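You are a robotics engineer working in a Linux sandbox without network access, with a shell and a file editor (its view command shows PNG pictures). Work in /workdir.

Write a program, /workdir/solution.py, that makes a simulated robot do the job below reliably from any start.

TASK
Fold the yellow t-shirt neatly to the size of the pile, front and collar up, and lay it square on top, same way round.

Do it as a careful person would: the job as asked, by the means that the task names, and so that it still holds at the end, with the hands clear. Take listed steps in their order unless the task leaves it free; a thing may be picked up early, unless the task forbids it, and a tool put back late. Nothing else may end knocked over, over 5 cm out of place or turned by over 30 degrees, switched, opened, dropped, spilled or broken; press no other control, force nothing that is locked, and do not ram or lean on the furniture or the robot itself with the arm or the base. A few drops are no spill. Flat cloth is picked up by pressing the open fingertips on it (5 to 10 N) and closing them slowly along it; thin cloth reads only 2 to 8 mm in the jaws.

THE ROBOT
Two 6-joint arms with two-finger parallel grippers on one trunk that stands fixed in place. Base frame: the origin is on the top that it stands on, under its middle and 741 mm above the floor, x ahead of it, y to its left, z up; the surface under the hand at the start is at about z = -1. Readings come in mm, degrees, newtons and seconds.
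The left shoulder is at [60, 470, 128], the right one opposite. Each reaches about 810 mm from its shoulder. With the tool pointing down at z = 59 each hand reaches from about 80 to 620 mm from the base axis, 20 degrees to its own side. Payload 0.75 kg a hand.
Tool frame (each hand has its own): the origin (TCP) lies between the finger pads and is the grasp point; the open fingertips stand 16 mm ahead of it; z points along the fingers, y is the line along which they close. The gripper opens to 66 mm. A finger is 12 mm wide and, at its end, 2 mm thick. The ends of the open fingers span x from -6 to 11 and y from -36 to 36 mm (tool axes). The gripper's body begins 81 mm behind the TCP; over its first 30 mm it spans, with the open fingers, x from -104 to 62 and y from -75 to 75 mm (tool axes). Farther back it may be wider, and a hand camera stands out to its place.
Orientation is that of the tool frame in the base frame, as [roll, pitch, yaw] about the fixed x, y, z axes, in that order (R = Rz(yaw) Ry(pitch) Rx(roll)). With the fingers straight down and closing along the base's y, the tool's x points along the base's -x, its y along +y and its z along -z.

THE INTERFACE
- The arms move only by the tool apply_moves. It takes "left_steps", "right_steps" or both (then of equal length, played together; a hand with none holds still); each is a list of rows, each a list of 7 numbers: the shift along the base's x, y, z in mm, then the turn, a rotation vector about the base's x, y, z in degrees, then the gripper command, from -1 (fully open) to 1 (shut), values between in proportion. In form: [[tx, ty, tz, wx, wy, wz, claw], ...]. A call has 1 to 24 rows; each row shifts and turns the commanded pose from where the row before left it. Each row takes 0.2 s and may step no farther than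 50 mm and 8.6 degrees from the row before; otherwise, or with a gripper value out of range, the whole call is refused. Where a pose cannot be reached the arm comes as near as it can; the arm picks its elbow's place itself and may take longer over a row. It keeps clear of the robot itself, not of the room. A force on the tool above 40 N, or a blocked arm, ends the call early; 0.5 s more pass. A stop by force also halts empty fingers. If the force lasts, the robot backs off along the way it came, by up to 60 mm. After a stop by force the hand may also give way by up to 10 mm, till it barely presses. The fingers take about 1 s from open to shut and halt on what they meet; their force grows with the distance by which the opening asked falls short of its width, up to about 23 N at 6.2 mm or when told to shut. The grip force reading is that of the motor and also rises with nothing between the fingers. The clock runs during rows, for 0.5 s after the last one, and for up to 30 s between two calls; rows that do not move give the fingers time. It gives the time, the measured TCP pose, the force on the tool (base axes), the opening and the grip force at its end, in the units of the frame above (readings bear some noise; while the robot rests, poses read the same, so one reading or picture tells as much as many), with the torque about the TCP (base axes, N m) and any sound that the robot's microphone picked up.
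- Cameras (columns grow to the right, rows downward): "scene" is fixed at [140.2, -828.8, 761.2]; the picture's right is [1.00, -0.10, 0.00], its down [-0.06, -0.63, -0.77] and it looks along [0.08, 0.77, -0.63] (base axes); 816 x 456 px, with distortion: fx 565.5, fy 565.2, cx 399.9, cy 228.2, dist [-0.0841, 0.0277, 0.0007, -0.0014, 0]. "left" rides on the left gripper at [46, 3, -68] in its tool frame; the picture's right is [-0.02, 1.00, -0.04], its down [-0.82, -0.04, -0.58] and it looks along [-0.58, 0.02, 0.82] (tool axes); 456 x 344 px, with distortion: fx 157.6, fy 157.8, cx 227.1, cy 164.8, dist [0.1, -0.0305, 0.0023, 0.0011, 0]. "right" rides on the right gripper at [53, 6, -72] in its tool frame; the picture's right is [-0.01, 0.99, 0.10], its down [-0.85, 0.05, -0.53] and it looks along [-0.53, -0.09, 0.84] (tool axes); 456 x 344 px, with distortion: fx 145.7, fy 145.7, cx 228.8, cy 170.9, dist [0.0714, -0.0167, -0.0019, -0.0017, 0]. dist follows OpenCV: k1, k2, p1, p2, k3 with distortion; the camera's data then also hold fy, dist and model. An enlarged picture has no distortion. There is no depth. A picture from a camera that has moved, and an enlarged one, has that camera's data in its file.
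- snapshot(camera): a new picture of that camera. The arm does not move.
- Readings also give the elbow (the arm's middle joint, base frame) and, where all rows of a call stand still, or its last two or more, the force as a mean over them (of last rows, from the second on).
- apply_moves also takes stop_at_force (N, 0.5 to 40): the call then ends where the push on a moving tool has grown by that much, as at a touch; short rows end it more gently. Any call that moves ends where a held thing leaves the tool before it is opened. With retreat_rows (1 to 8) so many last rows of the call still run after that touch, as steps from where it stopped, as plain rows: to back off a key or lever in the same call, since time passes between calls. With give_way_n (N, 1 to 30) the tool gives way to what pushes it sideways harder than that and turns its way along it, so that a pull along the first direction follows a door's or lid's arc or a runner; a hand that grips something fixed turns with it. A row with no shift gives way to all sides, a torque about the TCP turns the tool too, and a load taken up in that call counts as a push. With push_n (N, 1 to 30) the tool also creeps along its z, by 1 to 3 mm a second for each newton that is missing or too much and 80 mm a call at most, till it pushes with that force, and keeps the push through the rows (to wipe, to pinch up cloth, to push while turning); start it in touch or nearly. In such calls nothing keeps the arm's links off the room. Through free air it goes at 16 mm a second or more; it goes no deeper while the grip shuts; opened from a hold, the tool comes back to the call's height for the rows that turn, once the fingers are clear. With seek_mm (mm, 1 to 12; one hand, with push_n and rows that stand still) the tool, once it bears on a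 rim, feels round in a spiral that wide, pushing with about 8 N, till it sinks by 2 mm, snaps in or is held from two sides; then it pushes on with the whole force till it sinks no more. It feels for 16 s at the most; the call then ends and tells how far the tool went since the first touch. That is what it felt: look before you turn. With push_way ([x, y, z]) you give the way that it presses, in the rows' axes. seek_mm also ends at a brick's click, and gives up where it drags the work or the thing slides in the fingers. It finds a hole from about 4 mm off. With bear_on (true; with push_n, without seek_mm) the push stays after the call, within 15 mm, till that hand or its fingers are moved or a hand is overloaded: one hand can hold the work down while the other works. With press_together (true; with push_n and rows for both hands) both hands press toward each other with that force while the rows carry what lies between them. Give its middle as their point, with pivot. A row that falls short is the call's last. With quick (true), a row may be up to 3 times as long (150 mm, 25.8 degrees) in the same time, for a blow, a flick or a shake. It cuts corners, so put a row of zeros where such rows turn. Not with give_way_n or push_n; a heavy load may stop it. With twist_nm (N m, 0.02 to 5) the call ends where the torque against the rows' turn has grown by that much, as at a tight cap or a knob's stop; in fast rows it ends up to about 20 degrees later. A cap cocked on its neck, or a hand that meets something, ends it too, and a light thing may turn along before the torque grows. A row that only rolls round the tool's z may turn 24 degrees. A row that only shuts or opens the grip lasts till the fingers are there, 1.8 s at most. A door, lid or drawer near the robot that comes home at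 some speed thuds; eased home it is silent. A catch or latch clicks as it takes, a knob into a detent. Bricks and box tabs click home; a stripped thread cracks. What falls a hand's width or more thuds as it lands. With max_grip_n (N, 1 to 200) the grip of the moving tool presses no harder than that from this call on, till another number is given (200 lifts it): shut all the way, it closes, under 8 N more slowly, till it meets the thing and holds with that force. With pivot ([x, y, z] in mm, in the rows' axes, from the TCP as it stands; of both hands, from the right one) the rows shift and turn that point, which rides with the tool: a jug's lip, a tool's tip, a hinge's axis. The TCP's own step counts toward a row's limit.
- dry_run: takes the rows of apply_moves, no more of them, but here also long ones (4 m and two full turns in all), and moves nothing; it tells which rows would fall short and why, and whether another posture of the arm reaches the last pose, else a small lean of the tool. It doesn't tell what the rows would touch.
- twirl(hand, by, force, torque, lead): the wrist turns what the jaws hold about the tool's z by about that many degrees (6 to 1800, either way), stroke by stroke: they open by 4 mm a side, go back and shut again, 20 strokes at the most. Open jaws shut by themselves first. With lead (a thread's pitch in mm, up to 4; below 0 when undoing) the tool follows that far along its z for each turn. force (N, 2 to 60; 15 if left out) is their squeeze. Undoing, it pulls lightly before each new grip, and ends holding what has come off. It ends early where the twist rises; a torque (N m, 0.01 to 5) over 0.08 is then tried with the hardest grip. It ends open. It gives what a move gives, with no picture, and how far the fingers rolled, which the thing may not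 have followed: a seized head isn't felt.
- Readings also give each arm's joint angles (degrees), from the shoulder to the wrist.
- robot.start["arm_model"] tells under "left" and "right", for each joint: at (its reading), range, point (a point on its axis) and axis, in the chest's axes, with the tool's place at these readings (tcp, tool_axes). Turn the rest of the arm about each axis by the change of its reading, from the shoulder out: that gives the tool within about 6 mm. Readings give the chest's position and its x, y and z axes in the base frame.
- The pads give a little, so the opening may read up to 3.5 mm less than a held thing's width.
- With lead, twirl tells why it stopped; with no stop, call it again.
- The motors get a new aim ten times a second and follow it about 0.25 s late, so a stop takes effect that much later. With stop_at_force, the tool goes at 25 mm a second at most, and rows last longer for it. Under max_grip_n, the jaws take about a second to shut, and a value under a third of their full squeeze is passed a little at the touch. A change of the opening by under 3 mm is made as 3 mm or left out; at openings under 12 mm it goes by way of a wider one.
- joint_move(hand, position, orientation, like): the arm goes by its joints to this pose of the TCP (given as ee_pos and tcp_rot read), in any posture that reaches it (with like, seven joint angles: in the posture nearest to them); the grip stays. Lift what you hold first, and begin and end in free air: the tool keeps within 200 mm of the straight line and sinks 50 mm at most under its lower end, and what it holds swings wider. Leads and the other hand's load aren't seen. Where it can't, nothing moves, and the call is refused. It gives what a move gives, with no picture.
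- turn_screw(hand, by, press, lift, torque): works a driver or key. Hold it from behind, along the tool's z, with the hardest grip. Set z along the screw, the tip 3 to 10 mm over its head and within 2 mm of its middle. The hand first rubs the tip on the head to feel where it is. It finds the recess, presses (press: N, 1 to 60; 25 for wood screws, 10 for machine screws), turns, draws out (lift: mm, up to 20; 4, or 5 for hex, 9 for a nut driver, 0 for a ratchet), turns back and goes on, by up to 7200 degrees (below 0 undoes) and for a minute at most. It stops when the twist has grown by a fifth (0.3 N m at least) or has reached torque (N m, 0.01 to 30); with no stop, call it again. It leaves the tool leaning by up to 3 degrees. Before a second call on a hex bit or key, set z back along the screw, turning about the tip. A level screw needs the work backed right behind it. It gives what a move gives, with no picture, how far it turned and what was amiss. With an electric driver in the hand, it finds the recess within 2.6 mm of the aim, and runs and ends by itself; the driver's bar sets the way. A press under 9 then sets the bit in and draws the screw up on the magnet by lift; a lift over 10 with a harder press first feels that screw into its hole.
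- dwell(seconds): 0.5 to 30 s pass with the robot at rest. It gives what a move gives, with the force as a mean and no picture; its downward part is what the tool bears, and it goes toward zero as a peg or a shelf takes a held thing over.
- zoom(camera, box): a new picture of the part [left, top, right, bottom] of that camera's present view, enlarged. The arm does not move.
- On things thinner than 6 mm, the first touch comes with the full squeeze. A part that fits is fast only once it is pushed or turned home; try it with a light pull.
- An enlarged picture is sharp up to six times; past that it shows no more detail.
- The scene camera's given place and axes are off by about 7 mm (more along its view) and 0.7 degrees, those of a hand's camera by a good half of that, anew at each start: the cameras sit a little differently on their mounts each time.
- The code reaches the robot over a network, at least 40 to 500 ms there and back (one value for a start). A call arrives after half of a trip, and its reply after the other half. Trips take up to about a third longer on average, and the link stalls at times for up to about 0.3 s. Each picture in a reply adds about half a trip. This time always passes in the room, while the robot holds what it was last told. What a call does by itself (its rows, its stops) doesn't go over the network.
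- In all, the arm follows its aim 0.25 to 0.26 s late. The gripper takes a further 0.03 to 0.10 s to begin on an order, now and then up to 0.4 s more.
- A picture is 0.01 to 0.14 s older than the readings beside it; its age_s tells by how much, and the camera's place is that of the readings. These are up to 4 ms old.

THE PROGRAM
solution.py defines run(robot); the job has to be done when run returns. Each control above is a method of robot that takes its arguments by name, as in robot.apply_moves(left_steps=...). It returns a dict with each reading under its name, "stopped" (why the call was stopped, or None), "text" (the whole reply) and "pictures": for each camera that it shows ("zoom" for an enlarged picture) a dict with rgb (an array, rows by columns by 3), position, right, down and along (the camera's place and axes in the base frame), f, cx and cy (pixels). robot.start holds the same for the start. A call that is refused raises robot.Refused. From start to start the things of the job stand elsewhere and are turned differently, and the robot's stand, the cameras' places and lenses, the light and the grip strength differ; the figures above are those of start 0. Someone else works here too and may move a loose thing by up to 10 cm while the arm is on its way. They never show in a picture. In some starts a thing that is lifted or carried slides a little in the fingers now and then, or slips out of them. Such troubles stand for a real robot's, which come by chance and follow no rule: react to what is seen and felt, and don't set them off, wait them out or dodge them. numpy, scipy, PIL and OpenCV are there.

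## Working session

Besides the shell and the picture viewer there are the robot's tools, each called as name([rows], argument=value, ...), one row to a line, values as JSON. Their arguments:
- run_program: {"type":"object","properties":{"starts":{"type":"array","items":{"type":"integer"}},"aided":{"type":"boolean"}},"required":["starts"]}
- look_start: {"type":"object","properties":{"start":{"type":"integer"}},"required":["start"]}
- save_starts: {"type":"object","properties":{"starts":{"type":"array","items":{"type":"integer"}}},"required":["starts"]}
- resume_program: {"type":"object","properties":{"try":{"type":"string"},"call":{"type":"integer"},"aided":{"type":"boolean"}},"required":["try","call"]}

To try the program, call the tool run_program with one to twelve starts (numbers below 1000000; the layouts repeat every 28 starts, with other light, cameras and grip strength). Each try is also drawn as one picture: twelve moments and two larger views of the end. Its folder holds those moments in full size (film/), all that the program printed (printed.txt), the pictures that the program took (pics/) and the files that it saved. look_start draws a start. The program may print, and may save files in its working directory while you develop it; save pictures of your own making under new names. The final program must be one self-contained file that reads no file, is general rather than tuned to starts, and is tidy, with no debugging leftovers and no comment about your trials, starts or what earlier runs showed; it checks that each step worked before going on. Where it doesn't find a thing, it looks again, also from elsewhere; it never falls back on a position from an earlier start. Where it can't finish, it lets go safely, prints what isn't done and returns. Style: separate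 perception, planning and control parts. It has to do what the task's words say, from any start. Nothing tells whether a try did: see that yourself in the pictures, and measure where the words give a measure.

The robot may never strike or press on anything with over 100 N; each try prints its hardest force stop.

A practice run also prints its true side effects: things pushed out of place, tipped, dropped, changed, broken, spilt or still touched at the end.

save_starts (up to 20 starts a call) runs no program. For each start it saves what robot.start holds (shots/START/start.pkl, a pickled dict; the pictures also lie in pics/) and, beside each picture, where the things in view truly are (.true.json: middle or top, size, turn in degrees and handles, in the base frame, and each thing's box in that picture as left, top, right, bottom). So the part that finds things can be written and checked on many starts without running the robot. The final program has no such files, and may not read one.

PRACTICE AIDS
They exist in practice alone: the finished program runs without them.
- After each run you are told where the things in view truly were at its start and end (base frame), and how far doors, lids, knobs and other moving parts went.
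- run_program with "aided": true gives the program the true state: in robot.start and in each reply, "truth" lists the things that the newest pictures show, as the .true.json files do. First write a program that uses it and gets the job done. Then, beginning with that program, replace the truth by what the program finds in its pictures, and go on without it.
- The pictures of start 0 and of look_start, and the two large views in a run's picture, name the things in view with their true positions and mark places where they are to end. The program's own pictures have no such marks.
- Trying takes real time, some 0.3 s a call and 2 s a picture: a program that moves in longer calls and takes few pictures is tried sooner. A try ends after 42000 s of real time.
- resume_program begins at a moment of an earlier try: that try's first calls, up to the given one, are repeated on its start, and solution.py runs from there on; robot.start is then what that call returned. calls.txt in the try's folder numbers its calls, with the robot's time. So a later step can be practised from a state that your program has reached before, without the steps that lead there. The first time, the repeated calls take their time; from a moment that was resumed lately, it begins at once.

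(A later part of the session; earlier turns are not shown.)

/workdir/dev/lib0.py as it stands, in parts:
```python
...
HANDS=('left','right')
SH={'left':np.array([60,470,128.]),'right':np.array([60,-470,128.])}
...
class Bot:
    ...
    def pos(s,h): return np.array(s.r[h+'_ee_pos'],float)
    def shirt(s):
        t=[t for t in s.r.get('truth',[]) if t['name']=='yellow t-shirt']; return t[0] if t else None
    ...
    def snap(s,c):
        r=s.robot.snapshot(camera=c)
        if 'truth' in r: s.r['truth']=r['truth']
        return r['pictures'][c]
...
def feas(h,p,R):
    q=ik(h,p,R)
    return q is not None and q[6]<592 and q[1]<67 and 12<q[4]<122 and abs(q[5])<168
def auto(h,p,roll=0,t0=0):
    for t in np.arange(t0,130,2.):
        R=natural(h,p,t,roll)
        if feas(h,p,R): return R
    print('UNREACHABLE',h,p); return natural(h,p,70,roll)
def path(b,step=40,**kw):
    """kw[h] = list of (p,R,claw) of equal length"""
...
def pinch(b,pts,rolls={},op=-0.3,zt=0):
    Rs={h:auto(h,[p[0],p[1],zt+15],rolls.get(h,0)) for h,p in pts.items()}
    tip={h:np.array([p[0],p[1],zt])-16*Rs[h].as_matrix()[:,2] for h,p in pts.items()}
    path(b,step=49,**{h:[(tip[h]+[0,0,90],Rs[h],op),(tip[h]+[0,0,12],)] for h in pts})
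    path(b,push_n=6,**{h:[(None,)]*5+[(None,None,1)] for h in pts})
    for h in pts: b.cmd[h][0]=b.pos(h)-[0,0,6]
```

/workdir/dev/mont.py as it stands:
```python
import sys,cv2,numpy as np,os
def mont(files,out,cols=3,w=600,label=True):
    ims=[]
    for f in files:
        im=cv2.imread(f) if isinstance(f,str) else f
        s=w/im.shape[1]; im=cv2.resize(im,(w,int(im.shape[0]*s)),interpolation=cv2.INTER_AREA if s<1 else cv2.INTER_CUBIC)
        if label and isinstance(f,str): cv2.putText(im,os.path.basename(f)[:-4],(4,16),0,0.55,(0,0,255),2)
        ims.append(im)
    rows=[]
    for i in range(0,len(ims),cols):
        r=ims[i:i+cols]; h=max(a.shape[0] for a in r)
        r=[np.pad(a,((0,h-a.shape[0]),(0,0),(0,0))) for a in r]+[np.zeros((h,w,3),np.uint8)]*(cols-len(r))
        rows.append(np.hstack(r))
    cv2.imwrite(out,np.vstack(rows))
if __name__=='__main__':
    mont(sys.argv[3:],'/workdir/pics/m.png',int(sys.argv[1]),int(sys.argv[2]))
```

run_program(starts=[1,16,18,20], aided=true)

```text
start 1: the program ran to its end; ended at 22 s after 19 calls; force stops 0; side effects: none; picture: runs/006_start1/film.png
truly, at the start (base frame, mm): yellow t-shirt middle [246.0, 58.0, 20.0], its own corners (two of the hem, then the upper outer ends) [[258.0, 44.0, -4.0], [254.0, 110.0, -4.0], [250.0, 152.0, 0.0], [272.0, -38.0, -5.0]], the middle of its top edge [297.0, 161.0, -4.0], 24% lying open; folded yellow t-shirt middle [247.0, -297.0, 46.0], turned -100.0 degrees; folded yellow t-shirt middle [257.0, -304.0, 25.0], turned -99.0 degrees; folded yellow t-shirt middle [251.0, -300.0, 4.0], turned -101.0 degrees; price sign middle [544.0, -377.0, 46.0], turned -97.0 degrees
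truly, at the end (base frame, mm): yellow t-shirt middle [387.0, 111.0, 6.0], its own corners (two of the hem, then the upper outer ends) [[255.0, -41.0, 10.0], [179.0, 135.0, -4.0], [307.0, 214.0, 25.0], [520.0, -21.0, -5.0]], the middle of its top edge [520.0, 205.0, -3.0], 65% lying open; folded yellow t-shirt middle [247.0, -297.0, 46.0], turned -100.0 degrees; folded yellow t-shirt middle [257.0, -304.0, 25.0], turned -99.0 degrees; folded yellow t-shirt middle [251.0, -300.0, 4.0], turned -101.0 degrees; price sign middle [544.0, -377.0, 46.0], turned -97.0 degrees
 0.1 None []
{'name': 'yellow t-shirt', 'centre': [246.0, 58.0, 20.0], 'corners': [[294.0, -68.0, 2.0], [325.0, 140.0, 2.0], [162.0, 139.0, 0.0], [154.0, 15.0, 26.0]], 'top_z': 67.0, 'own_corners': [[258.0, 44.0, -4.0], [254.0, 110.0, -4.0], [250.0, 152.0, 0.0], [272.0, -38.0, -5.0]], 'lies_open': 0.24, 'neck': [297.0, 161.0, -4.0]}
[5.3] t 5.2 left cmd [294.8 156.5  22. ] err [2.6 1.3 7.4] F [1.2, 0.0, 1.4] op 43.0 0.1 None []
[5.3] t 5.2 right cmd [287.6 -51.2  22. ] err [ 0.1 -5.7  9.5] F [0.5, 0.8, 1.8] op 43.0 0.1 None []
[32.0] t 8.0 left cmd [294.8 156.5  22. ] err [ 1.7  0.4 -8.2] F [-0.6, 1.4, 7.7] op 2.7 32.8 None []
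[32.0] t 8.0 right cmd [287.6 -51.2  22. ] err [ -0.6  -3.6 -10.1] F [-0.1, -0.8, 7.6] op 2.2 32.9 None []
[34.6] t 11.5 left cmd [170. 200. 440.] err [ 4.5 -1.3 -2.8] F [-0.3, 3.8, -5.4] op 2.5 32.7 None []
[34.6] t 11.5 right cmd [170. -10. 440.] err [-0.7  5.1 -8.2] F [-0.6, -4.2, -4.4] op 2.1 33.1 None []
{'name': 'yellow t-shirt', 'centre': [174.0, 115.0, 269.0], 'corners': [[152.0, -58.0, 129.0], [214.0, 249.0, 245.0], [149.0, 246.0, 289.0], [123.0, -46.0, 129.0]], 'top_z': 434.0, 'own_corners': [[99.0, -15.0, 141.0], [163.0, 150.0, 53.0], [124.0, 209.0, 200.0], [199.0, -15.0, 394.0]], 'lies_open': 0.19, 'neck': [180.0, 201.0, 409.0]}
[31.8] t 16.2 left cmd [530. 200.  40.] err [-6.1  0.2 -3.4] F [-5.6, 3.3, -0.7] op 2.2 33.3 None []
[31.8] t 16.2 right cmd [530. -10.  40.] err [-3.7 -4.  -9.8] F [-6.1, -6.7, 0.0] op 2.0 33.0 None []
[11.4] t 18.3 left cmd [530. 200. 120.] err [ -3.3  -1.9 -18.8] F [-0.1, 0.2, -1.8] op 49.3 0.0 None ['right hand out of reach, approached as far as the arm can: row 3 (row 3: the arm is stretched; short by 7.0 mm and 0.0 degrees)']
[11.4] t 18.3 right cmd [530. -10. 120.] err [ -1.4  -1.2 -15.6] F [-3.9, -3.4, 0.8] op 49.3 0.0 None ['right hand out of reach, approached as far as the arm can: row 3 (row 3: the arm is stretched; short by 7.0 mm and 0.0 degrees)']
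[2.6] t 20.9 left cmd [330. 330. 380.] err [ 0.7 -3.3  1.6] F [1.2, -1.0, 2.5] op 65.9 0.2 None []
[2.6] t 20.9 right cmd [ 330. -230.  380.] err [ 4.4  1.7 -6.7] F [1.0, 2.2, 2.1] op 65.9 0.1 None []
{'name': 'yellow t-shirt', 'centre': [387.0, 111.0, 6.0], 'corners': [[220.0, -19.0, -4.0], [540.0, -38.0, 5.0], [510.0, 248.0, 2.0], [199.0, 188.0, -1.0]], 'top_z': 33.0, 'own_corners': [[255.0, -41.0, 10.0], [179.0, 135.0, -4.0], [307.0, 214.0, 25.0], [520.0, -21.0, -5.0]], 'lies_open': 0.65, 'neck': [520.0, 205.0, -3.0]}
1799030497.4091241

start 16: the program ran to its end; ended at 20 s after 19 calls; force stops 0; side effects: none; picture: runs/006_start16/film.png
truly, at the start (base frame, mm): yellow t-shirt middle [234.0, 15.0, 22.0], its own corners (two of the hem, then the upper outer ends) [[247.0, 2.0, -3.0], [241.0, 68.0, -3.0], [238.0, 110.0, 1.0], [261.0, -80.0, -3.0]], the middle of its top edge [284.0, 119.0, -2.0], 24% lying open; folded yellow t-shirt middle [276.0, -285.0, 48.0], turned -61.0 degrees; folded yellow t-shirt middle [285.0, -286.0, 27.0], turned -60.0 degrees; folded yellow t-shirt middle [278.0, -285.0, 6.0], turned -62.0 degrees; price sign middle [542.0, -320.0, 48.0], turned -150.0 degrees
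truly, at the end (base frame, mm): yellow t-shirt middle [380.0, 105.0, 7.0], its own corners (two of the hem, then the upper outer ends) [[362.0, 4.0, -2.0], [165.0, 95.0, -2.0], [293.0, 270.0, 16.0], [526.0, -11.0, 1.0]], the middle of its top edge [532.0, 213.0, 2.0], 67% lying open; folded yellow t-shirt middle [276.0, -285.0, 48.0], turned -61.0 degrees; folded yellow t-shirt middle [285.0, -286.0, 27.0], turned -60.0 degrees; folded yellow t-shirt middle [278.0, -285.0, 6.0], turned -62.0 degrees; price sign middle [542.0, -320.0, 48.0], turned -150.0 degrees
1799030357.6925645
[1.4] t 2.2 left cmd [330. 330. 380.] err [ 0.7 -1.8  1.1] F [1.1, -1.8, 3.5] op 66.1 0.0 None []
[1.4] t 2.2 right cmd [ 330. -230.  380.] err [-0.2 -0.1  5.7] F [0.6, 2.1, 2.6] op 66.1 0.1 None []
{'name': 'yellow t-shirt', 'centre': [234.0, 15.0, 22.0], 'corners': [[282.0, -110.0, 4.0], [312.0, 99.0, 4.0], [149.0, 96.0, 2.0], [143.0, -28.0, 27.0]], 'top_z': 69.0, 'own_corners': [[247.0, 2.0, -3.0], [241.0, 68.0, -3.0], [238.0, 110.0, 1.0], [261.0, -80.0, -3.0]], 'lies_open': 0.24, 'neck': [284.0, 119.0, -2.0]}
[5.2] t 5.0 left cmd [281.8 114.5  24. ] err [3.4 3.9 5.6] F [0.3, -0.3, 0.5] op 42.9 0.1 None []
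[5.2] t 5.0 right cmd [275.5 -93.2  24. ] err [ 0.9 -1.8  8.9] F [0.6, 0.9, 0.9] op 42.9 0.1 None []
[34.6] t 7.8 left cmd [281.8 114.5  24. ] err [  3.7   2.1 -10.6] F [0.2, 0.3, 8.4] op 2.3 32.8 None []
[34.6] t 7.8 right cmd [275.5 -93.2  24. ] err [ 0.3  1.  -7.3] F [0.1, -1.3, 9.3] op 4.1 32.7 None []
[35.4] t 11.0 left cmd [170. 200. 440.] err [ 1.1 -0.5  2.1] F [-0.5, 3.9, -4.1] op 2.3 32.7 None []
[35.4] t 11.0 right cmd [170. -10. 440.] err [ 1.9  1.1 -4.6] F [-0.4, -5.7, -5.7] op 4.1 32.5 None []
{'name': 'yellow t-shirt', 'centre': [157.0, 115.0, 277.0], 'corners': [[160.0, -24.0, 419.0], [223.0, 41.0, 179.0], [165.0, 279.0, 190.0], [119.0, 273.0, 210.0]], 'top_z': 453.0, 'own_corners': [[230.0, 55.0, 164.0], [109.0, 119.0, 26.0], [119.0, 273.0, 210.0], [171.0, 7.0, 422.0]], 'lies_open': 0.17, 'neck': [171.0, 205.0, 427.0]}
[27.0] t 15.3 left cmd [530. 200.  40.] err [-8.7  0.  -8.2] F [-6.2, 2.7, 0.3] op 2.3 33.1 None []
[27.0] t 15.3 right cmd [530. -10.  40.] err [-7.  -3.8 -8.8] F [-6.9, -5.4, 0.4] op 3.8 33.2 None []
[11.4] t 17.4 left cmd [530. 200. 120.] err [ -9.2   0.  -20.8] F [-0.8, 0.0, -2.6] op 49.0 0.0 None []
[11.4] t 17.4 right cmd [530. -10. 120.] err [ -5.    0.5 -10. ] F [-4.1, -4.1, -0.2] op 49.9 0.1 None []
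[1.7] t 20.2 left cmd [330. 330. 380.] err [ 0.8 -3.1  3.7] F [1.7, -1.4, 1.8] op 66.1 0.1 None []
[1.7] t 20.2 right cmd [ 330. -230.  380.] err [-0.4  1.2 -1.3] F [0.9, 2.5, 2.0] op 65.8 0.0 None []
{'name': 'yellow t-shirt', 'centre': [380.0, 105.0, 7.0], 'corners': [[533.0, -37.0, 11.0], [514.0, 246.0, 8.0], [308.0, 292.0, -2.0], [148.0, 83.0, 20.0]], 'top_z': 33.0, 'own_corners': [[362.0, 4.0, -2.0], [165.0, 95.0, -2.0], [293.0, 270.0, 16.0], [526.0, -11.0, 1.0]], 'lies_open': 0.67, 'neck': [532.0, 213.0, 2.0]}
1799030489.6111915

start 18: the program ran to its end; ended at 34 s after 19 calls; force stops 0; side effects: none; picture: runs/006_start18/film.png
truly, at the start (base frame, mm): yellow t-shirt middle [276.0, 110.0, 25.0], its own corners (two of the hem, then the upper outer ends) [[291.0, 99.0, 0.0], [272.0, 163.0, 0.0], [259.0, 203.0, 4.0], [323.0, 23.0, 0.0]], the middle of its top edge [303.0, 222.0, 0.0], 24% lying open; folded yellow t-shirt middle [224.0, -270.0, 51.0], turned -70.0 degrees; folded yellow t-shirt middle [234.0, -273.0, 30.0], turned -69.0 degrees; folded yellow t-shirt middle [226.0, -270.0, 9.0], turned -72.0 degrees; price sign middle [426.0, -310.0, 51.0], turned -100.0 degrees
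truly, at the end (base frame, mm): yellow t-shirt middle [415.0, 127.0, 11.0], its own corners (two of the hem, then the upper outer ends) [[272.0, -24.0, 1.0], [273.0, 148.0, 1.0], [338.0, 244.0, 11.0], [525.0, -19.0, 0.0]], the middle of its top edge [541.0, 218.0, 4.0], 57% lying open; folded yellow t-shirt middle [224.0, -270.0, 51.0], turned -70.0 degrees; price sign middle [426.0, -310.0, 51.0], turned -100.0 degrees; folded yellow t-shirt middle [234.0, -273.0, 30.0], turned -69.0 degrees; folded yellow t-shirt middle [226.0, -270.0, 9.0], turned -72.0 degrees
1.0, 2.7, 2.6] op 66.0 0.0 None []
{'name': 'yellow t-shirt', 'centre': [276.0, 110.0, 25.0], 'corners': [[196.0, 49.0, 30.0], [350.0, -2.0, 6.0], [335.0, 208.0, 7.0], [176.0, 171.0, 4.0]], 'top_z': 72.0, 'own_corners': [[291.0, 99.0, 0.0], [272.0, 163.0, 0.0], [259.0, 203.0, 4.0], [323.0, 23.0, 0.0]], 'lies_open': 0.24, 'neck': [303.0, 222.0, 0.0]}
[5.7] t 6.4 left cmd [301.8 217.1  26. ] err [1.2 2.7 3.1] F [1.0, 0.1, 0.7] op 43.0 0.0 None []
[5.7] t 6.4 right cmd [340.1  13.   26. ] err [ 0.8 -2.3  7.5] F [0.1, 0.2, 1.6] op 43.0 0.1 None []
[90.2] t 13.2 left cmd [301.8 217.1  26. ] err [-1.4 -1.8 -8.9] F [0.1, -2.6, 7.1] op 5.4 4.7 None []
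[90.2] t 13.2 right cmd [340.1  13.   26. ] err [-3.3  1.3 -8. ] F [-0.6, 0.6, 7.0] op 3.5 9.2 None []
[30.3] t 17.2 left cmd [170. 200. 440.] err [4.2 0.7 1.3] F [-0.5, 2.6, -4.2] op 4.8 3.0 None []
[30.3] t 17.2 right cmd [170. -10. 440.] err [  5.8   5.4 -12.1] F [-1.0, -0.9, -2.6] op 3.1 8.5 None []
{'name': 'yellow t-shirt', 'centre': [172.0, 126.0, 294.0], 'corners': [[198.0, -31.0, 372.0], [237.0, 183.0, 249.0], [158.0, 254.0, 412.0], [174.0, -21.0, 363.0]], 'top_z': 459.0, 'own_corners': [[184.0, -8.0, 126.0], [201.0, 143.0, 79.0], [123.0, 216.0, 223.0], [202.0, -11.0, 398.0]], 'lies_open': 0.16, 'neck': [165.0, 199.0, 427.0]}
[31.7] t 22.8 left cmd [530. 200.  40.] err [-3.5  4.3 -2.4] F [-5.6, 4.7, 0.4] op 4.8 3.3 None []
[31.7] t 22.8 right cmd [530. -10.  40.] err [-2.7 -5.3 -8. ] F [-5.9, -5.5, -1.1] op 3.1 8.9 None []
[36.5] t 29.4 left cmd [530. 200. 120.] err [ -0.6   3.1 -17.3] F [0.9, 0.2, -3.4] op 49.9 0.0 None ['right hand out of reach, approached as far as the arm can: row 3 (row 3: the arm is stretched; short by 8.0 mm and 0.0 degrees)']
[36.5] t 29.4 right cmd [530. -10. 120.] err [ -1.1  -3.3 -19.9] F [-1.7, -2.2, 0.1] op 49.6 0.1 None ['right hand out of reach, approached as far as the arm can: row 3 (row 3: the arm is stretched; short by 8.0 mm and 0.0 degrees)']
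[2.8] t 32.4 left cmd [330. 330. 380.] err [4.3 0.1 2.9] F [0.8, -1.0, 3.0] op 65.9 0.1 None []
[2.8] t 32.4 right cmd [ 330. -230.  380.] err [ 3.1  2.7 -8.1] F [1.5, 1.6, 3.3] op 65.6 0.0 None []
{'name': 'yellow t-shirt', 'centre': [415.0, 127.0, 11.0], 'corners': [[272.0, -24.0, 1.0], [552.0, -14.0, 8.0], [520.0, 268.0, 1.0], [225.0, 197.0, 8.0]], 'top_z': 40.0, 'own_corners': [[272.0, -24.0, 1.0], [273.0, 148.0, 1.0], [338.0, 244.0, 11.0], [525.0, -19.0, 0.0]], 'lies_open': 0.57, 'neck': [541.0, 218.0, 4.0]}
1799030580.4689155

start 20: the program ran to its end; ended at 24 s after 19 calls; force stops 0; side effects: none; picture: runs/006_start20/film.png
truly, at the start (base frame, mm): yellow t-shirt middle [246.0, 130.0, 22.0], its own corners (two of the hem, then the upper outer ends) [[260.0, 117.0, -3.0], [250.0, 183.0, -3.0], [242.0, 225.0, 1.0], [281.0, 37.0, -3.0]], the middle of its top edge [288.0, 237.0, -2.0], 24% lying open; price sign middle [509.0, -329.0, 48.0], turned -53.0 degrees; paper plates box middle [502.0, -815.0, 156.0], turned -87.0 degrees; folded yellow t-shirt middle [137.0, -238.0, 48.0], turned -83.0 degrees; folded yellow t-shirt middle [149.0, -234.0, 27.0], turned -82.0 degrees; folded yellow t-shirt middle [143.0, -228.0, 6.0], turned -85.0 degrees; picnic flask middle [187.0, -796.0, 82.0], turned -95.0 degrees
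truly, at the end (base frame, mm): yellow t-shirt middle [404.0, 108.0, 7.0], its own corners (two of the hem, then the upper outer ends) [[268.0, -26.0, 3.0], [197.0, 133.0, -2.0], [323.0, 231.0, 14.0], [554.0, -15.0, -3.0]], the middle of its top edge [535.0, 217.0, -2.0], 67% lying open; folded yellow t-shirt middle [137.0, -238.0, 48.0], turned -83.0 degrees; folded yellow t-shirt middle [149.0, -234.0, 27.0], turned -82.0 degrees; price sign middle [509.0, -329.0, 48.0], turned -53.0 degrees; folded yellow t-shirt middle [143.0, -228.0, 6.0], turned -85.0 degrees
op 65.9 0.0 None []
{'name': 'yellow t-shirt', 'centre': [246.0, 130.0, 22.0], 'corners': [[306.0, 9.0, 4.0], [318.0, 220.0, 4.0], [155.0, 203.0, 2.0], [159.0, 79.0, 27.0]], 'top_z': 69.0, 'own_corners': [[260.0, 117.0, -3.0], [250.0, 183.0, -3.0], [242.0, 225.0, 1.0], [281.0, 37.0, -3.0]], 'lies_open': 0.24, 'neck': [288.0, 237.0, -2.0]}
[5.9] t 5.7 left cmd [286.2 232.3  24. ] err [-0.6  3.3  4.9] F [0.1, 0.8, 2.1] op 42.8 0.1 None []
[5.9] t 5.7 right cmd [298.   25.1  24. ] err [-0.2 -3.8  1.4] F [1.1, 0.6, 1.7] op 42.8 0.0 None []
[49.6] t 9.1 left cmd [286.2 232.3  24. ] err [-0.3  1.6 -8.4] F [-0.1, -0.7, 8.0] op 3.2 32.9 None []
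[49.6] t 9.1 right cmd [298.   25.1  24. ] err [-6.   1.4 -9. ] F [0.3, 0.3, 8.4] op 4.7 33.1 None []
[32.9] t 12.7 left cmd [170. 200. 440.] err [ 3.1 -0.6  0.6] F [0.0, 2.7, -3.8] op 3.2 33.5 None []
[32.9] t 12.7 right cmd [170. -10. 440.] err [10.4  5.6 -8.1] F [-0.8, -0.7, -3.0] op 4.3 33.4 None []
{'name': 'yellow t-shirt', 'centre': [181.0, 117.0, 287.0], 'corners': [[132.0, -29.0, 135.0], [171.0, -20.0, 431.0], [220.0, 232.0, 263.0], [144.0, 238.0, 308.0]], 'top_z': 451.0, 'own_corners': [[123.0, 39.0, 154.0], [177.0, 151.0, 68.0], [166.0, 196.0, 213.0], [182.0, 9.0, 417.0]], 'lies_open': 0.17, 'neck': [174.0, 204.0, 424.0]}
[37.9] t 17.6 left cmd [530. 200.  40.] err [-5.4  0.8 -3.6] F [-5.2, 4.1, 0.3] op 2.9 33.2 None []
[37.9] t 17.6 right cmd [530. -10.  40.] err [ 0.1 -7.4 -5.3] F [-6.2, -6.5, -0.9] op 4.3 32.9 None []
[10.8] t 20.0 left cmd [530. 200. 120.] err [ -4.5  -0.2 -17. ] F [0.6, 1.2, -1.2] op 49.7 0.2 None ['right hand out of reach, approached as far as the arm can: row 3 (row 3: the arm is stretched; short by 7.0 mm and 0.0 degrees)']
[10.8] t 20.0 right cmd [530. -10. 120.] err [  5.3 -10.3  -9.8] F [-3.4, -4.4, -0.3] op 49.7 0.0 None ['right hand out of reach, approached as far as the arm can: row 3 (row 3: the arm is stretched; short by 7.0 mm and 0.0 degrees)']
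[1.5] t 22.7 left cmd [330. 330. 380.] err [ 3.4 -5.4  1.1] F [0.2, -0.7, 0.9] op 65.9 0.0 None []
[1.5] t 22.7 right cmd [ 330. -230.  380.] err [ 8.5  1.7 -1.7] F [0.8, 1.4, 3.0] op 65.9 0.1 None []
{'name': 'yellow t-shirt', 'centre': [404.0, 108.0, 7.0], 'corners': [[256.0, -73.0, 6.0], [555.0, -36.0, 11.0], [526.0, 241.0, 9.0], [202.0, 189.0, 6.0]], 'top_z': 34.0, 'own_corners': [[268.0, -26.0, 3.0], [197.0, 133.0, -2.0], [323.0, 231.0, 14.0], [554.0, -15.0, -3.0]], 'lies_open': 0.67, 'neck': [535.0, 217.0, -2.0]}
1799030517.6573858
```

```bash
cat /tmp/top.txt
```

```text
top - 02:39:59 up 11 min,  0 users,  load average: 0.08, 0.05, 0.01
Tasks: 96 total, 1 running, 95 sleep, 0 d-sleep, 0 stopped, 0 zombie
%Cpu(s):  0.0 us,  0.0 sy,  0.0 ni,100.0 id,  0.0 wa,  0.0 hi,  0.0 si,  0.0 st 
MiB Mem :   3984.7 total,   3452.9 free,    478.4 used,    269.7 buff/cache     
MiB Swap:      0.0 total,      0.0 free,      0.0 used.   3506.3 avail Mem 

  PID USER      PR  NI    VIRT    RES    SHR S  %CPU  %MEM     TIME+ COMMAND
  681 root      20   0       0      0      0 I   4.9   0.0   0:01.70 kdamond.0
    1 root      10 -10   69328  15976   9952 S   0.0   0.4   0:03.54 process_a+
    2 root      20   0       0      0      0 S   0.0   0.0   0:00.00 kthreadd
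    3 root      20   0       0      0      0 S   0.0   0.0   0:00.00 pool_work+
    4 root       0 -20       0      0      0 I   0.0   0.0   0:00.00 kworker/R+
    5 root       0 -20       0      0      0 I   0.0   0.0   0:00.00 kworker/R+
    6 root       0 -20       0      0      0 I   0.0   0.0   0:00.00 kworker/R+
    7 root       0 -20       0      0      0 I   0.0   0.0   0:00.00 kworker/R+
```

```bash
cd /workdir && cat > dev/vis.py <<'EOF'
import sys,cv2,numpy as np,json,glob,os
sys.path.insert(0,'/workdir/dev')
from mont import mont
def load(f):
    p=json.load(open(f[:-4]+'.json')); p={k:(np.array(v) if isinstance(v,list) else v) for k,v in p.items()}
    p['rgb']=cv2.imread(f)[:,:,::-1].copy(); return p
def proj(p,X):
    d=X-p['position']; z=d@p['along']; z=np.where(z>1,z,1e-3); x=d@p['right']/z; y=d@p['down']/z
    if 'dist' in p:
        k1,k2,p1,p2,k3=p['dist']; r2=np.minimum(x*x+y*y,3.5); g=1+k1*r2+k2*r2*r2
        x,y=x*g+2*p1*x*y+p2*(r2+2*x*x),y*g+p1*(r2+2*y*y)+2*p2*x*y
    return np.stack([p['cx']+p['f']*x,p['cy']+p.get('fy',p['f'])*y],-1)
def top(p,z=0,x=(-50,750),y=(-450,550),s=1.5):
    X,Y=np.meshgrid(np.arange(x[1],x[0],-s),np.arange(y[1],y[0],-s),indexing='ij')
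    uv=proj(p,np.stack([X,Y,X*0+z],-1)).astype(np.float32)
    im=cv2.remap(p['rgb'][:,:,::-1].copy(),uv[...,0],uv[...,1],cv2.INTER_LINEAR)
    for a in range(-100,800,100):
        for b in range(-500,700,100): cv2.circle(im,(int((y[1]-b)/s),int((x[1]-a)/s)),2 if b else 3,(0,0,255) if b==0 or a==0 else (255,255,255),-1)
    return im
def last(run,cam,k=-1): return sorted(glob.glob(f'{run}/pics/*_{cam}.png'))[k]
EOF
python3 -c "
import sys; sys.path.insert(0,'dev')
from vis import *
ims=[top(load(last(f'runs/006_start{s}',c))) for s in (1,16,18,20) for c in ('scene','left','right')]
mont(ims,'pics/m.png',3,500)"
```

```text
(no output)
```

View /workdir/pics/m.png

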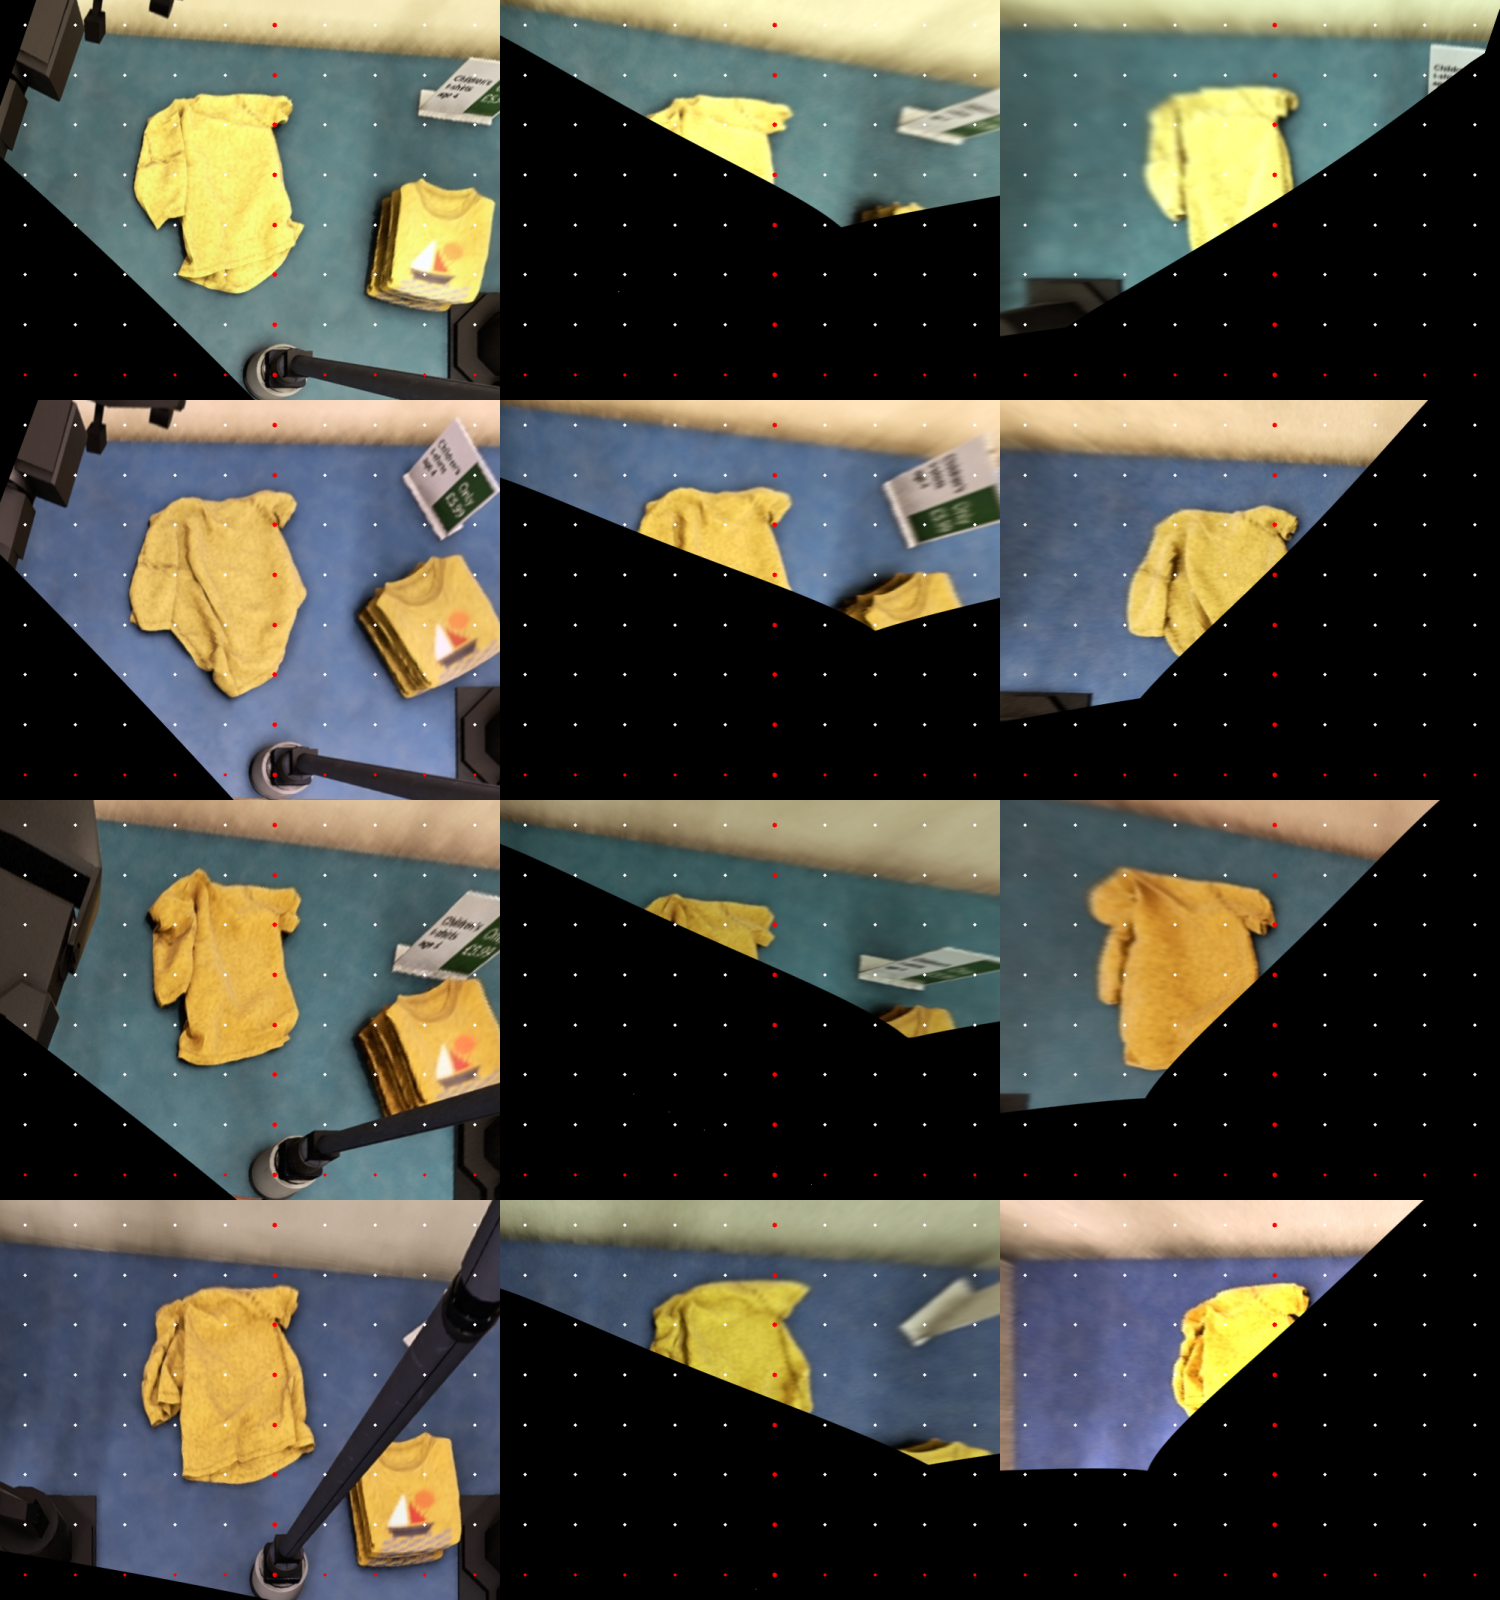

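```bash
cd /workdir && cat >> dev/lib0.py <<'EOF'
import builtins
def print(*a):
    with open('log.txt','a') as f: builtins.print(*a,file=f)
def look(b):
    pl=[230,380,420]; pr=[260,-400,420]
    path(b,step=100,quick=True,left=[(pl,auto('left',pl,15,22),-1)],right=[(pr,auto('right',pr,-35,25),-1)])
    for c in ('scene','left','right'): b.snap(c)
    print(b.shirt())
def W(h,ps,roll=0): return [(p,auto(h,p,roll)) for p in ps]
def release(b,hs=HANDS,op=-0.4):
    path(b,step=45,**{h:[(None,None,op),(b.cmd[h][0]+[0,0,40]-40*b.cmd[h][1].as_matrix()[:,2],)] for h in hs})
def rollfor(h,p,yaw):
    d=np.asarray(p[:2],float)-SH[h][:2]; a=np.degrees(np.arctan2(d[1],d[0])); return (a-yaw+180)%360-180
def WY(h,ps,yaw,t0=0): return [(p,auto(h,p,rollfor(h,p,yaw),t0)) for p in ps]
EOF
cat > dev/e3.py <<'EOF'
def run(robot):
    print(time.time())
    b=Bot(robot); b.snap('scene'); sh=b.shirt(); oc=np.array(sh['own_corners']); zt=oc[:,2].min()-1
    c=np.array(sh['centre'][:2])
    k=np.argmin([abs(c[0]-x) for x in (387,404)])
    if k==0:
        pinch(b,{'left':[325,232],'right':[535,-20]},zt=zt); w=420
    else:
        pinch(b,{'left':[430,235],'right':[545,70]},zt=zt); w=240
    b.snap('left'); b.snap('right')
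    yl=150+w/2; yr=150-w/2
    path(b,step=45,left=W('left',[[330,yl,250],[200,yl,470]]),right=W('right',[[380,yr,250],[200,yr,470]]))
    b.snap('scene');print(b.shirt())
    P=lambda y:[[170,y,400],[260,y,260],[380,y,130],[550,y,35]]
    path(b,step=35,left=W('left',P(yl)),right=W('right',P(yr)))
    b.snap('scene')
    release(b)
    look(b)
    print(time.time())
EOF
cat dev/lib0.py dev/e3.py > solution.py
```

```text
(no output)
```

resume_program(try="006_start1", call=19, aided=true)

```text
start 1: the program ran to its end; ended at 45 s after 14 calls; force stops 0; side effects: none; picture: runs/007_start1/film.png
truly, at the start (base frame, mm): yellow t-shirt middle [246.0, 58.0, 20.0], its own corners (two of the hem, then the upper outer ends) [[258.0, 44.0, -4.0], [254.0, 110.0, -4.0], [250.0, 152.0, 0.0], [272.0, -38.0, -5.0]], the middle of its top edge [297.0, 161.0, -4.0], 24% lying open; folded yellow t-shirt middle [247.0, -297.0, 46.0], turned -100.0 degrees; folded yellow t-shirt middle [257.0, -304.0, 25.0], turned -99.0 degrees; folded yellow t-shirt middle [251.0, -300.0, 4.0], turned -101.0 degrees; price sign middle [544.0, -377.0, 46.0], turned -97.0 degrees
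truly, at the end (base frame, mm): yellow t-shirt middle [463.0, 150.0, 4.0], its own corners (two of the hem, then the upper outer ends) [[284.0, -18.0, 5.0], [273.0, 296.0, -4.0], [530.0, 345.0, 10.0], [552.0, -64.0, 16.0]], the middle of its top edge [448.0, 163.0, -4.0], 64% lying open; folded yellow t-shirt middle [247.0, -297.0, 46.0], turned -100.0 degrees; folded yellow t-shirt middle [257.0, -304.0, 25.0], turned -99.0 degrees; folded yellow t-shirt middle [251.0, -300.0, 4.0], turned -101.0 degrees
```

resume_program(try="006_start20", call=19, aided=true)

```text
start 20: the program ran to its end; ended at 47 s after 14 calls; force stops 0; side effects: none; picture: runs/008_start20/film.png
truly, at the start (base frame, mm): yellow t-shirt middle [246.0, 130.0, 22.0], its own corners (two of the hem, then the upper outer ends) [[260.0, 117.0, -3.0], [250.0, 183.0, -3.0], [242.0, 225.0, 1.0], [281.0, 37.0, -3.0]], the middle of its top edge [288.0, 237.0, -2.0], 24% lying open; price sign middle [509.0, -329.0, 48.0], turned -53.0 degrees; paper plates box middle [502.0, -815.0, 156.0], turned -87.0 degrees; folded yellow t-shirt middle [137.0, -238.0, 48.0], turned -83.0 degrees; folded yellow t-shirt middle [149.0, -234.0, 27.0], turned -82.0 degrees; folded yellow t-shirt middle [143.0, -228.0, 6.0], turned -85.0 degrees; picnic flask middle [187.0, -796.0, 82.0], turned -95.0 degrees
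truly, at the end (base frame, mm): yellow t-shirt middle [440.0, 143.0, 6.0], its own corners (two of the hem, then the upper outer ends) [[233.0, 31.0, 1.0], [240.0, 174.0, 12.0], [454.0, 279.0, 5.0], [488.0, 8.0, -3.0]], the middle of its top edge [557.0, 185.0, -2.0], 67% lying open; folded yellow t-shirt middle [137.0, -238.0, 48.0], turned -83.0 degrees; folded yellow t-shirt middle [149.0, -234.0, 27.0], turned -82.0 degrees
```

```bash
cd /workdir; ls runs; for d in $(ls -d runs/* | tail -2); do cut -c1-200 $d/log.txt; done
```

```text
002_start1
004_start1
005_start1
006_start1
006_start16
006_start18
006_start20
007_start1
008_start20
1799030780.2907317
[3.8] t 24.7 left cmd [325. 232.  22.] err [0.5 3.3 2.4] F [0.9, 0.4, 1.0] op 43.0 0.1 None []
[3.8] t 24.7 right cmd [531.  -23.8  21. ] err [-6.4 -2.4 -4.4] F [0.0, -0.3, 1.0] op 43.0 0.0 None []
[47.3] t 31.3 left cmd [325. 232.  22.] err [ 1.4  1.5 -9.2] F [0.1, 0.5, 6.6] op 4.3 5.6 None []
[47.3] t 31.3 right cmd [531.  -23.8  21. ] err [-4.9  3.  -8.7] F [-5.9, -5.6, 7.8] op 2.8 33.0 None []
[24.3] t 35.0 left cmd [200. 360. 470.] err [ 0.6 -2.4  1.2] F [-0.8, 1.4, -3.9] op 4.2 5.7 None []
[24.3] t 35.0 right cmd [200. -60. 470.] err [  6.    9.5 -13.5] F [-0.4, 0.3, -3.0] op 2.7 33.0 None []
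{'name': 'yellow t-shirt', 'centre': [203.0, 157.0, 348.0], 'corners': [[207.0, -55.0, 442.0], [230.0, -52.0, 448.0], [213.0, 352.0, 449.0], [170.0, 352.0, 430.0]], 'top_z': 468.0, 'own_corners': [[18
[31.9] t 39.9 left cmd [550. 360.  35.] err [-8.9 -1.8 -3.2] F [-5.7, 1.4, -1.0] op 4.2 5.1 None []
[31.9] t 39.9 right cmd [550. -60.  35.] err [-6.1  0.8 -4.9] F [-5.8, -5.0, -0.1] op 2.4 33.0 None []
[11.0] t 41.8 left cmd [550. 360. 115.] err [ -6.7   1.1 -15.2] F [0.8, -0.8, -1.2] op 46.1 0.2 None []
[11.0] t 41.8 right cmd [540.5 -67.9 113. ] err [ -2.3   1.7 -23.9] F [0.6, 0.5, -2.2] op 46.6 0.0 None []
[3.3] t 44.0 left cmd [230. 380. 420.] err [ 6.3 -3.4 -2. ] F [1.0, 1.8, -2.9] op 65.9 0.0 None []
[3.3] t 44.0 right cmd [ 260. -400.  420.] err [ 3.9  3.4 -3.5] F [-0.1, 0.4, -2.0] op 65.7 0.1 None []
{'name': 'yellow t-shirt', 'centre': [463.0, 150.0, 4.0], 'corners': [[284.0, -18.0, 5.0], [578.0, -64.0, 1.0], [552.0, 353.0, 12.0], [273.0, 296.0, -4.0]], 'top_z': 33.0, 'own_corners': [[284.0, -18.
1799030910.546741
1799031055.74602
[4.9] t 27.0 left cmd [430. 235.  24.] err [-2.2  7.   3.3] F [0.0, 0.5, 1.3] op 42.8 0.0 None []
[4.9] t 27.0 right cmd [537.6  61.7  19.5] err [-0.6 -9.7 -1.2] F [-0.1, 0.4, 2.0] op 42.8 0.1 None []
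[57.4] t 33.7 left cmd [430. 235.  24.] err [ -2.5   3.5 -10.7] F [-0.8, -0.3, 7.6] op 3.6 32.6 None []
[57.4] t 33.7 right cmd [537.6  61.7  19.5] err [12.6  5.2 -8.4] F [-3.4, -4.5, 7.8] op 5.4 8.0 None []
[25.7] t 37.6 left cmd [200. 270. 470.] err [ 3.  -0.8  1.5] F [-0.4, 1.4, -3.5] op 3.2 33.4 None []
[25.7] t 37.6 right cmd [200.  30. 470.] err [  1.8  10.5 -16.9] F [0.1, 0.0, -3.1] op 5.0 6.3 None []
{'name': 'yellow t-shirt', 'centre': [192.0, 153.0, 341.0], 'corners': [[114.0, 26.0, 151.0], [240.0, 3.0, 402.0], [209.0, 308.0, 430.0], [152.0, 312.0, 366.0]], 'top_z': 489.0, 'own_corners': [[112.0
[37.1] t 42.6 left cmd [550. 270.  35.] err [-8.  -0.9 -3.3] F [-6.1, 1.7, 0.9] op 3.2 32.6 None []
[37.1] t 42.6 right cmd [550.  30.  35.] err [ -8.6  -1.2 -10. ] F [-6.8, -5.5, 0.9] op 5.0 6.6 None []
[11.1] t 44.8 left cmd [550. 270. 115.] err [ -4.3   1.7 -17.1] F [0.4, -0.3, -1.5] op 45.7 0.1 None []
[11.1] t 44.8 right cmd [533.5  13.2 107.4] err [ -4.7   1.7 -23.6] F [6.1, 6.8, -0.1] op 46.4 0.1 None []
[1.2] t 46.6 left cmd [230. 380. 420.] err [ 7.   2.9 -4.8] F [-0.1, 0.7, -1.6] op 65.9 0.0 None []
[1.2] t 46.6 right cmd [ 260. -400.  420.] err [-1.9  6.8 -5.4] F [-0.6, 0.3, -3.0] op 65.9 0.1 None []
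{'name': 'yellow t-shirt', 'centre': [440.0, 143.0, 6.0], 'corners': [[229.0, -4.0, 8.0], [516.0, -28.0, 4.0], [594.0, 242.0, 14.0], [264.0, 254.0, 6.0]], 'top_z': 40.0, 'own_corners': [[233.0, 31.0, 
1799031204.5128746
```

```bash
cd /workdir; python3 -c "
import sys; sys.path.insert(0,'dev')
from vis import *
ims=[]
for r in ('runs/007_start1','runs/008_start20'):
    ims+=[top(load(last(r,c))) for c in ('scene','left','right')]+[last(r,'scene',-3),last(r,'left',-2),last(r,'right',-2)]
mont(ims,'pics/m.png',3,500)"
```

```text
(no output)
```

View /workdir/pics/m.png

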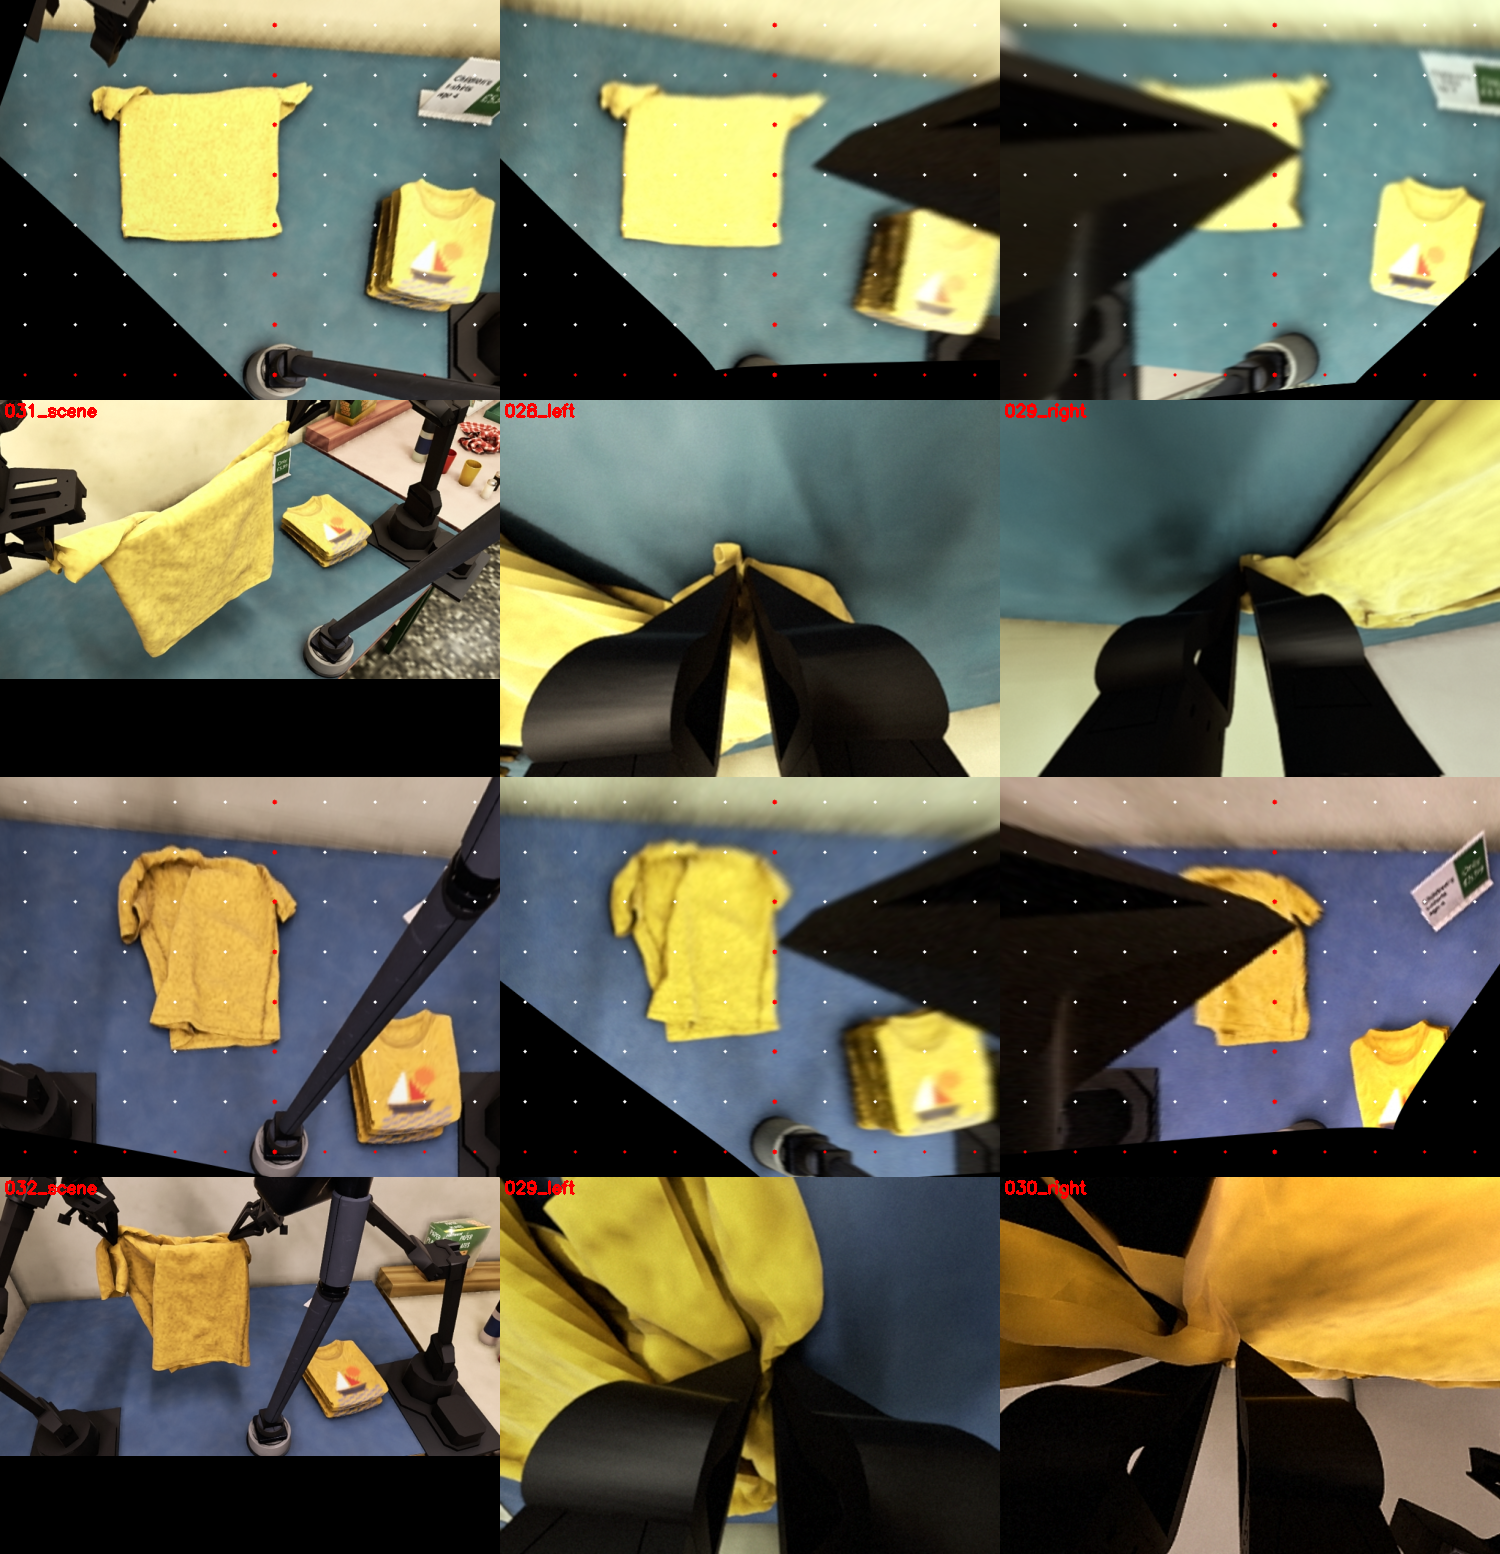

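```bash
cd /workdir && tail -3 runs/007_start1/calls.txt && cat >> dev/lib0.py <<'EOF'
def level(h,p,yaw,t0=0,tmax=48):
    """closing line horizontal; yaw = direction of lean (tool -x)"""
    for t in np.arange(t0,tmax,2.):
        R=Rot.from_euler('ZY',[yaw,180-t],degrees=True)
        if feas(h,p,R): return R
    print('NOLEVEL',h,p,yaw); return auto(h,p,rollfor(h,p,yaw))
def pinch2(b,pts,yaws,op=-0.3,zt=0,push=6,t0=0,hover=12):
    Rs={h:level(h,[p[0],p[1],zt+40],yaws[h],t0) for h,p in pts.items()}
    tip={h:np.array([p[0],p[1],zt])-16*Rs[h].as_matrix()[:,2] for h,p in pts.items()}
    path(b,step=49,**{h:[(tip[h]-90*Rs[h].as_matrix()[:,2],Rs[h],op),(tip[h]-hover*Rs[h].as_matrix()[:,2],)] for h in pts})
    path(b,push_n=push,**{h:[(None,)]*5+[(None,None,1)] for h in pts})
    for h in pts: b.cmd[h][0]=b.pos(h)-[0,0,6]
EOF
cat > dev/e4.py <<'EOF'
def run(robot):
    print(time.time())
    b=Bot(robot); b.snap('scene'); sh=b.shirt(); oc=np.array(sh['own_corners']); zt=-6
    pinch2(b,{'left':oc[1,:2]+[15,-12],'right':oc[0,:2]+[12,14]},{'left':-90,'right':90},zt=zt)
    b.snap('left'); b.snap('right'); w=290
    yl=140+w/2; yr=140-w/2
    P=lambda y:[[330,y,200],[430,y,380],[540,y,480]]
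    path(b,step=45,left=WY('left',P(yl),-90),right=WY('right',P(yr),90))
    b.snap('scene');print(b.shirt())
    P=lambda y:[[550,y,420],[450,y,290],[330,y,160],[210,y,60],[130,y,25]]
    path(b,step=35,left=WY('left',P(yl),-90),right=WY('right',P(yr),90))
    b.snap('scene')
    release(b)
    look(b)
    print(time.time())
EOF
cat dev/lib0.py dev/e4.py > solution.py
```

```text
31 44.1 s snapshot
32 44.3 s snapshot
33 44.5 s snapshot
```

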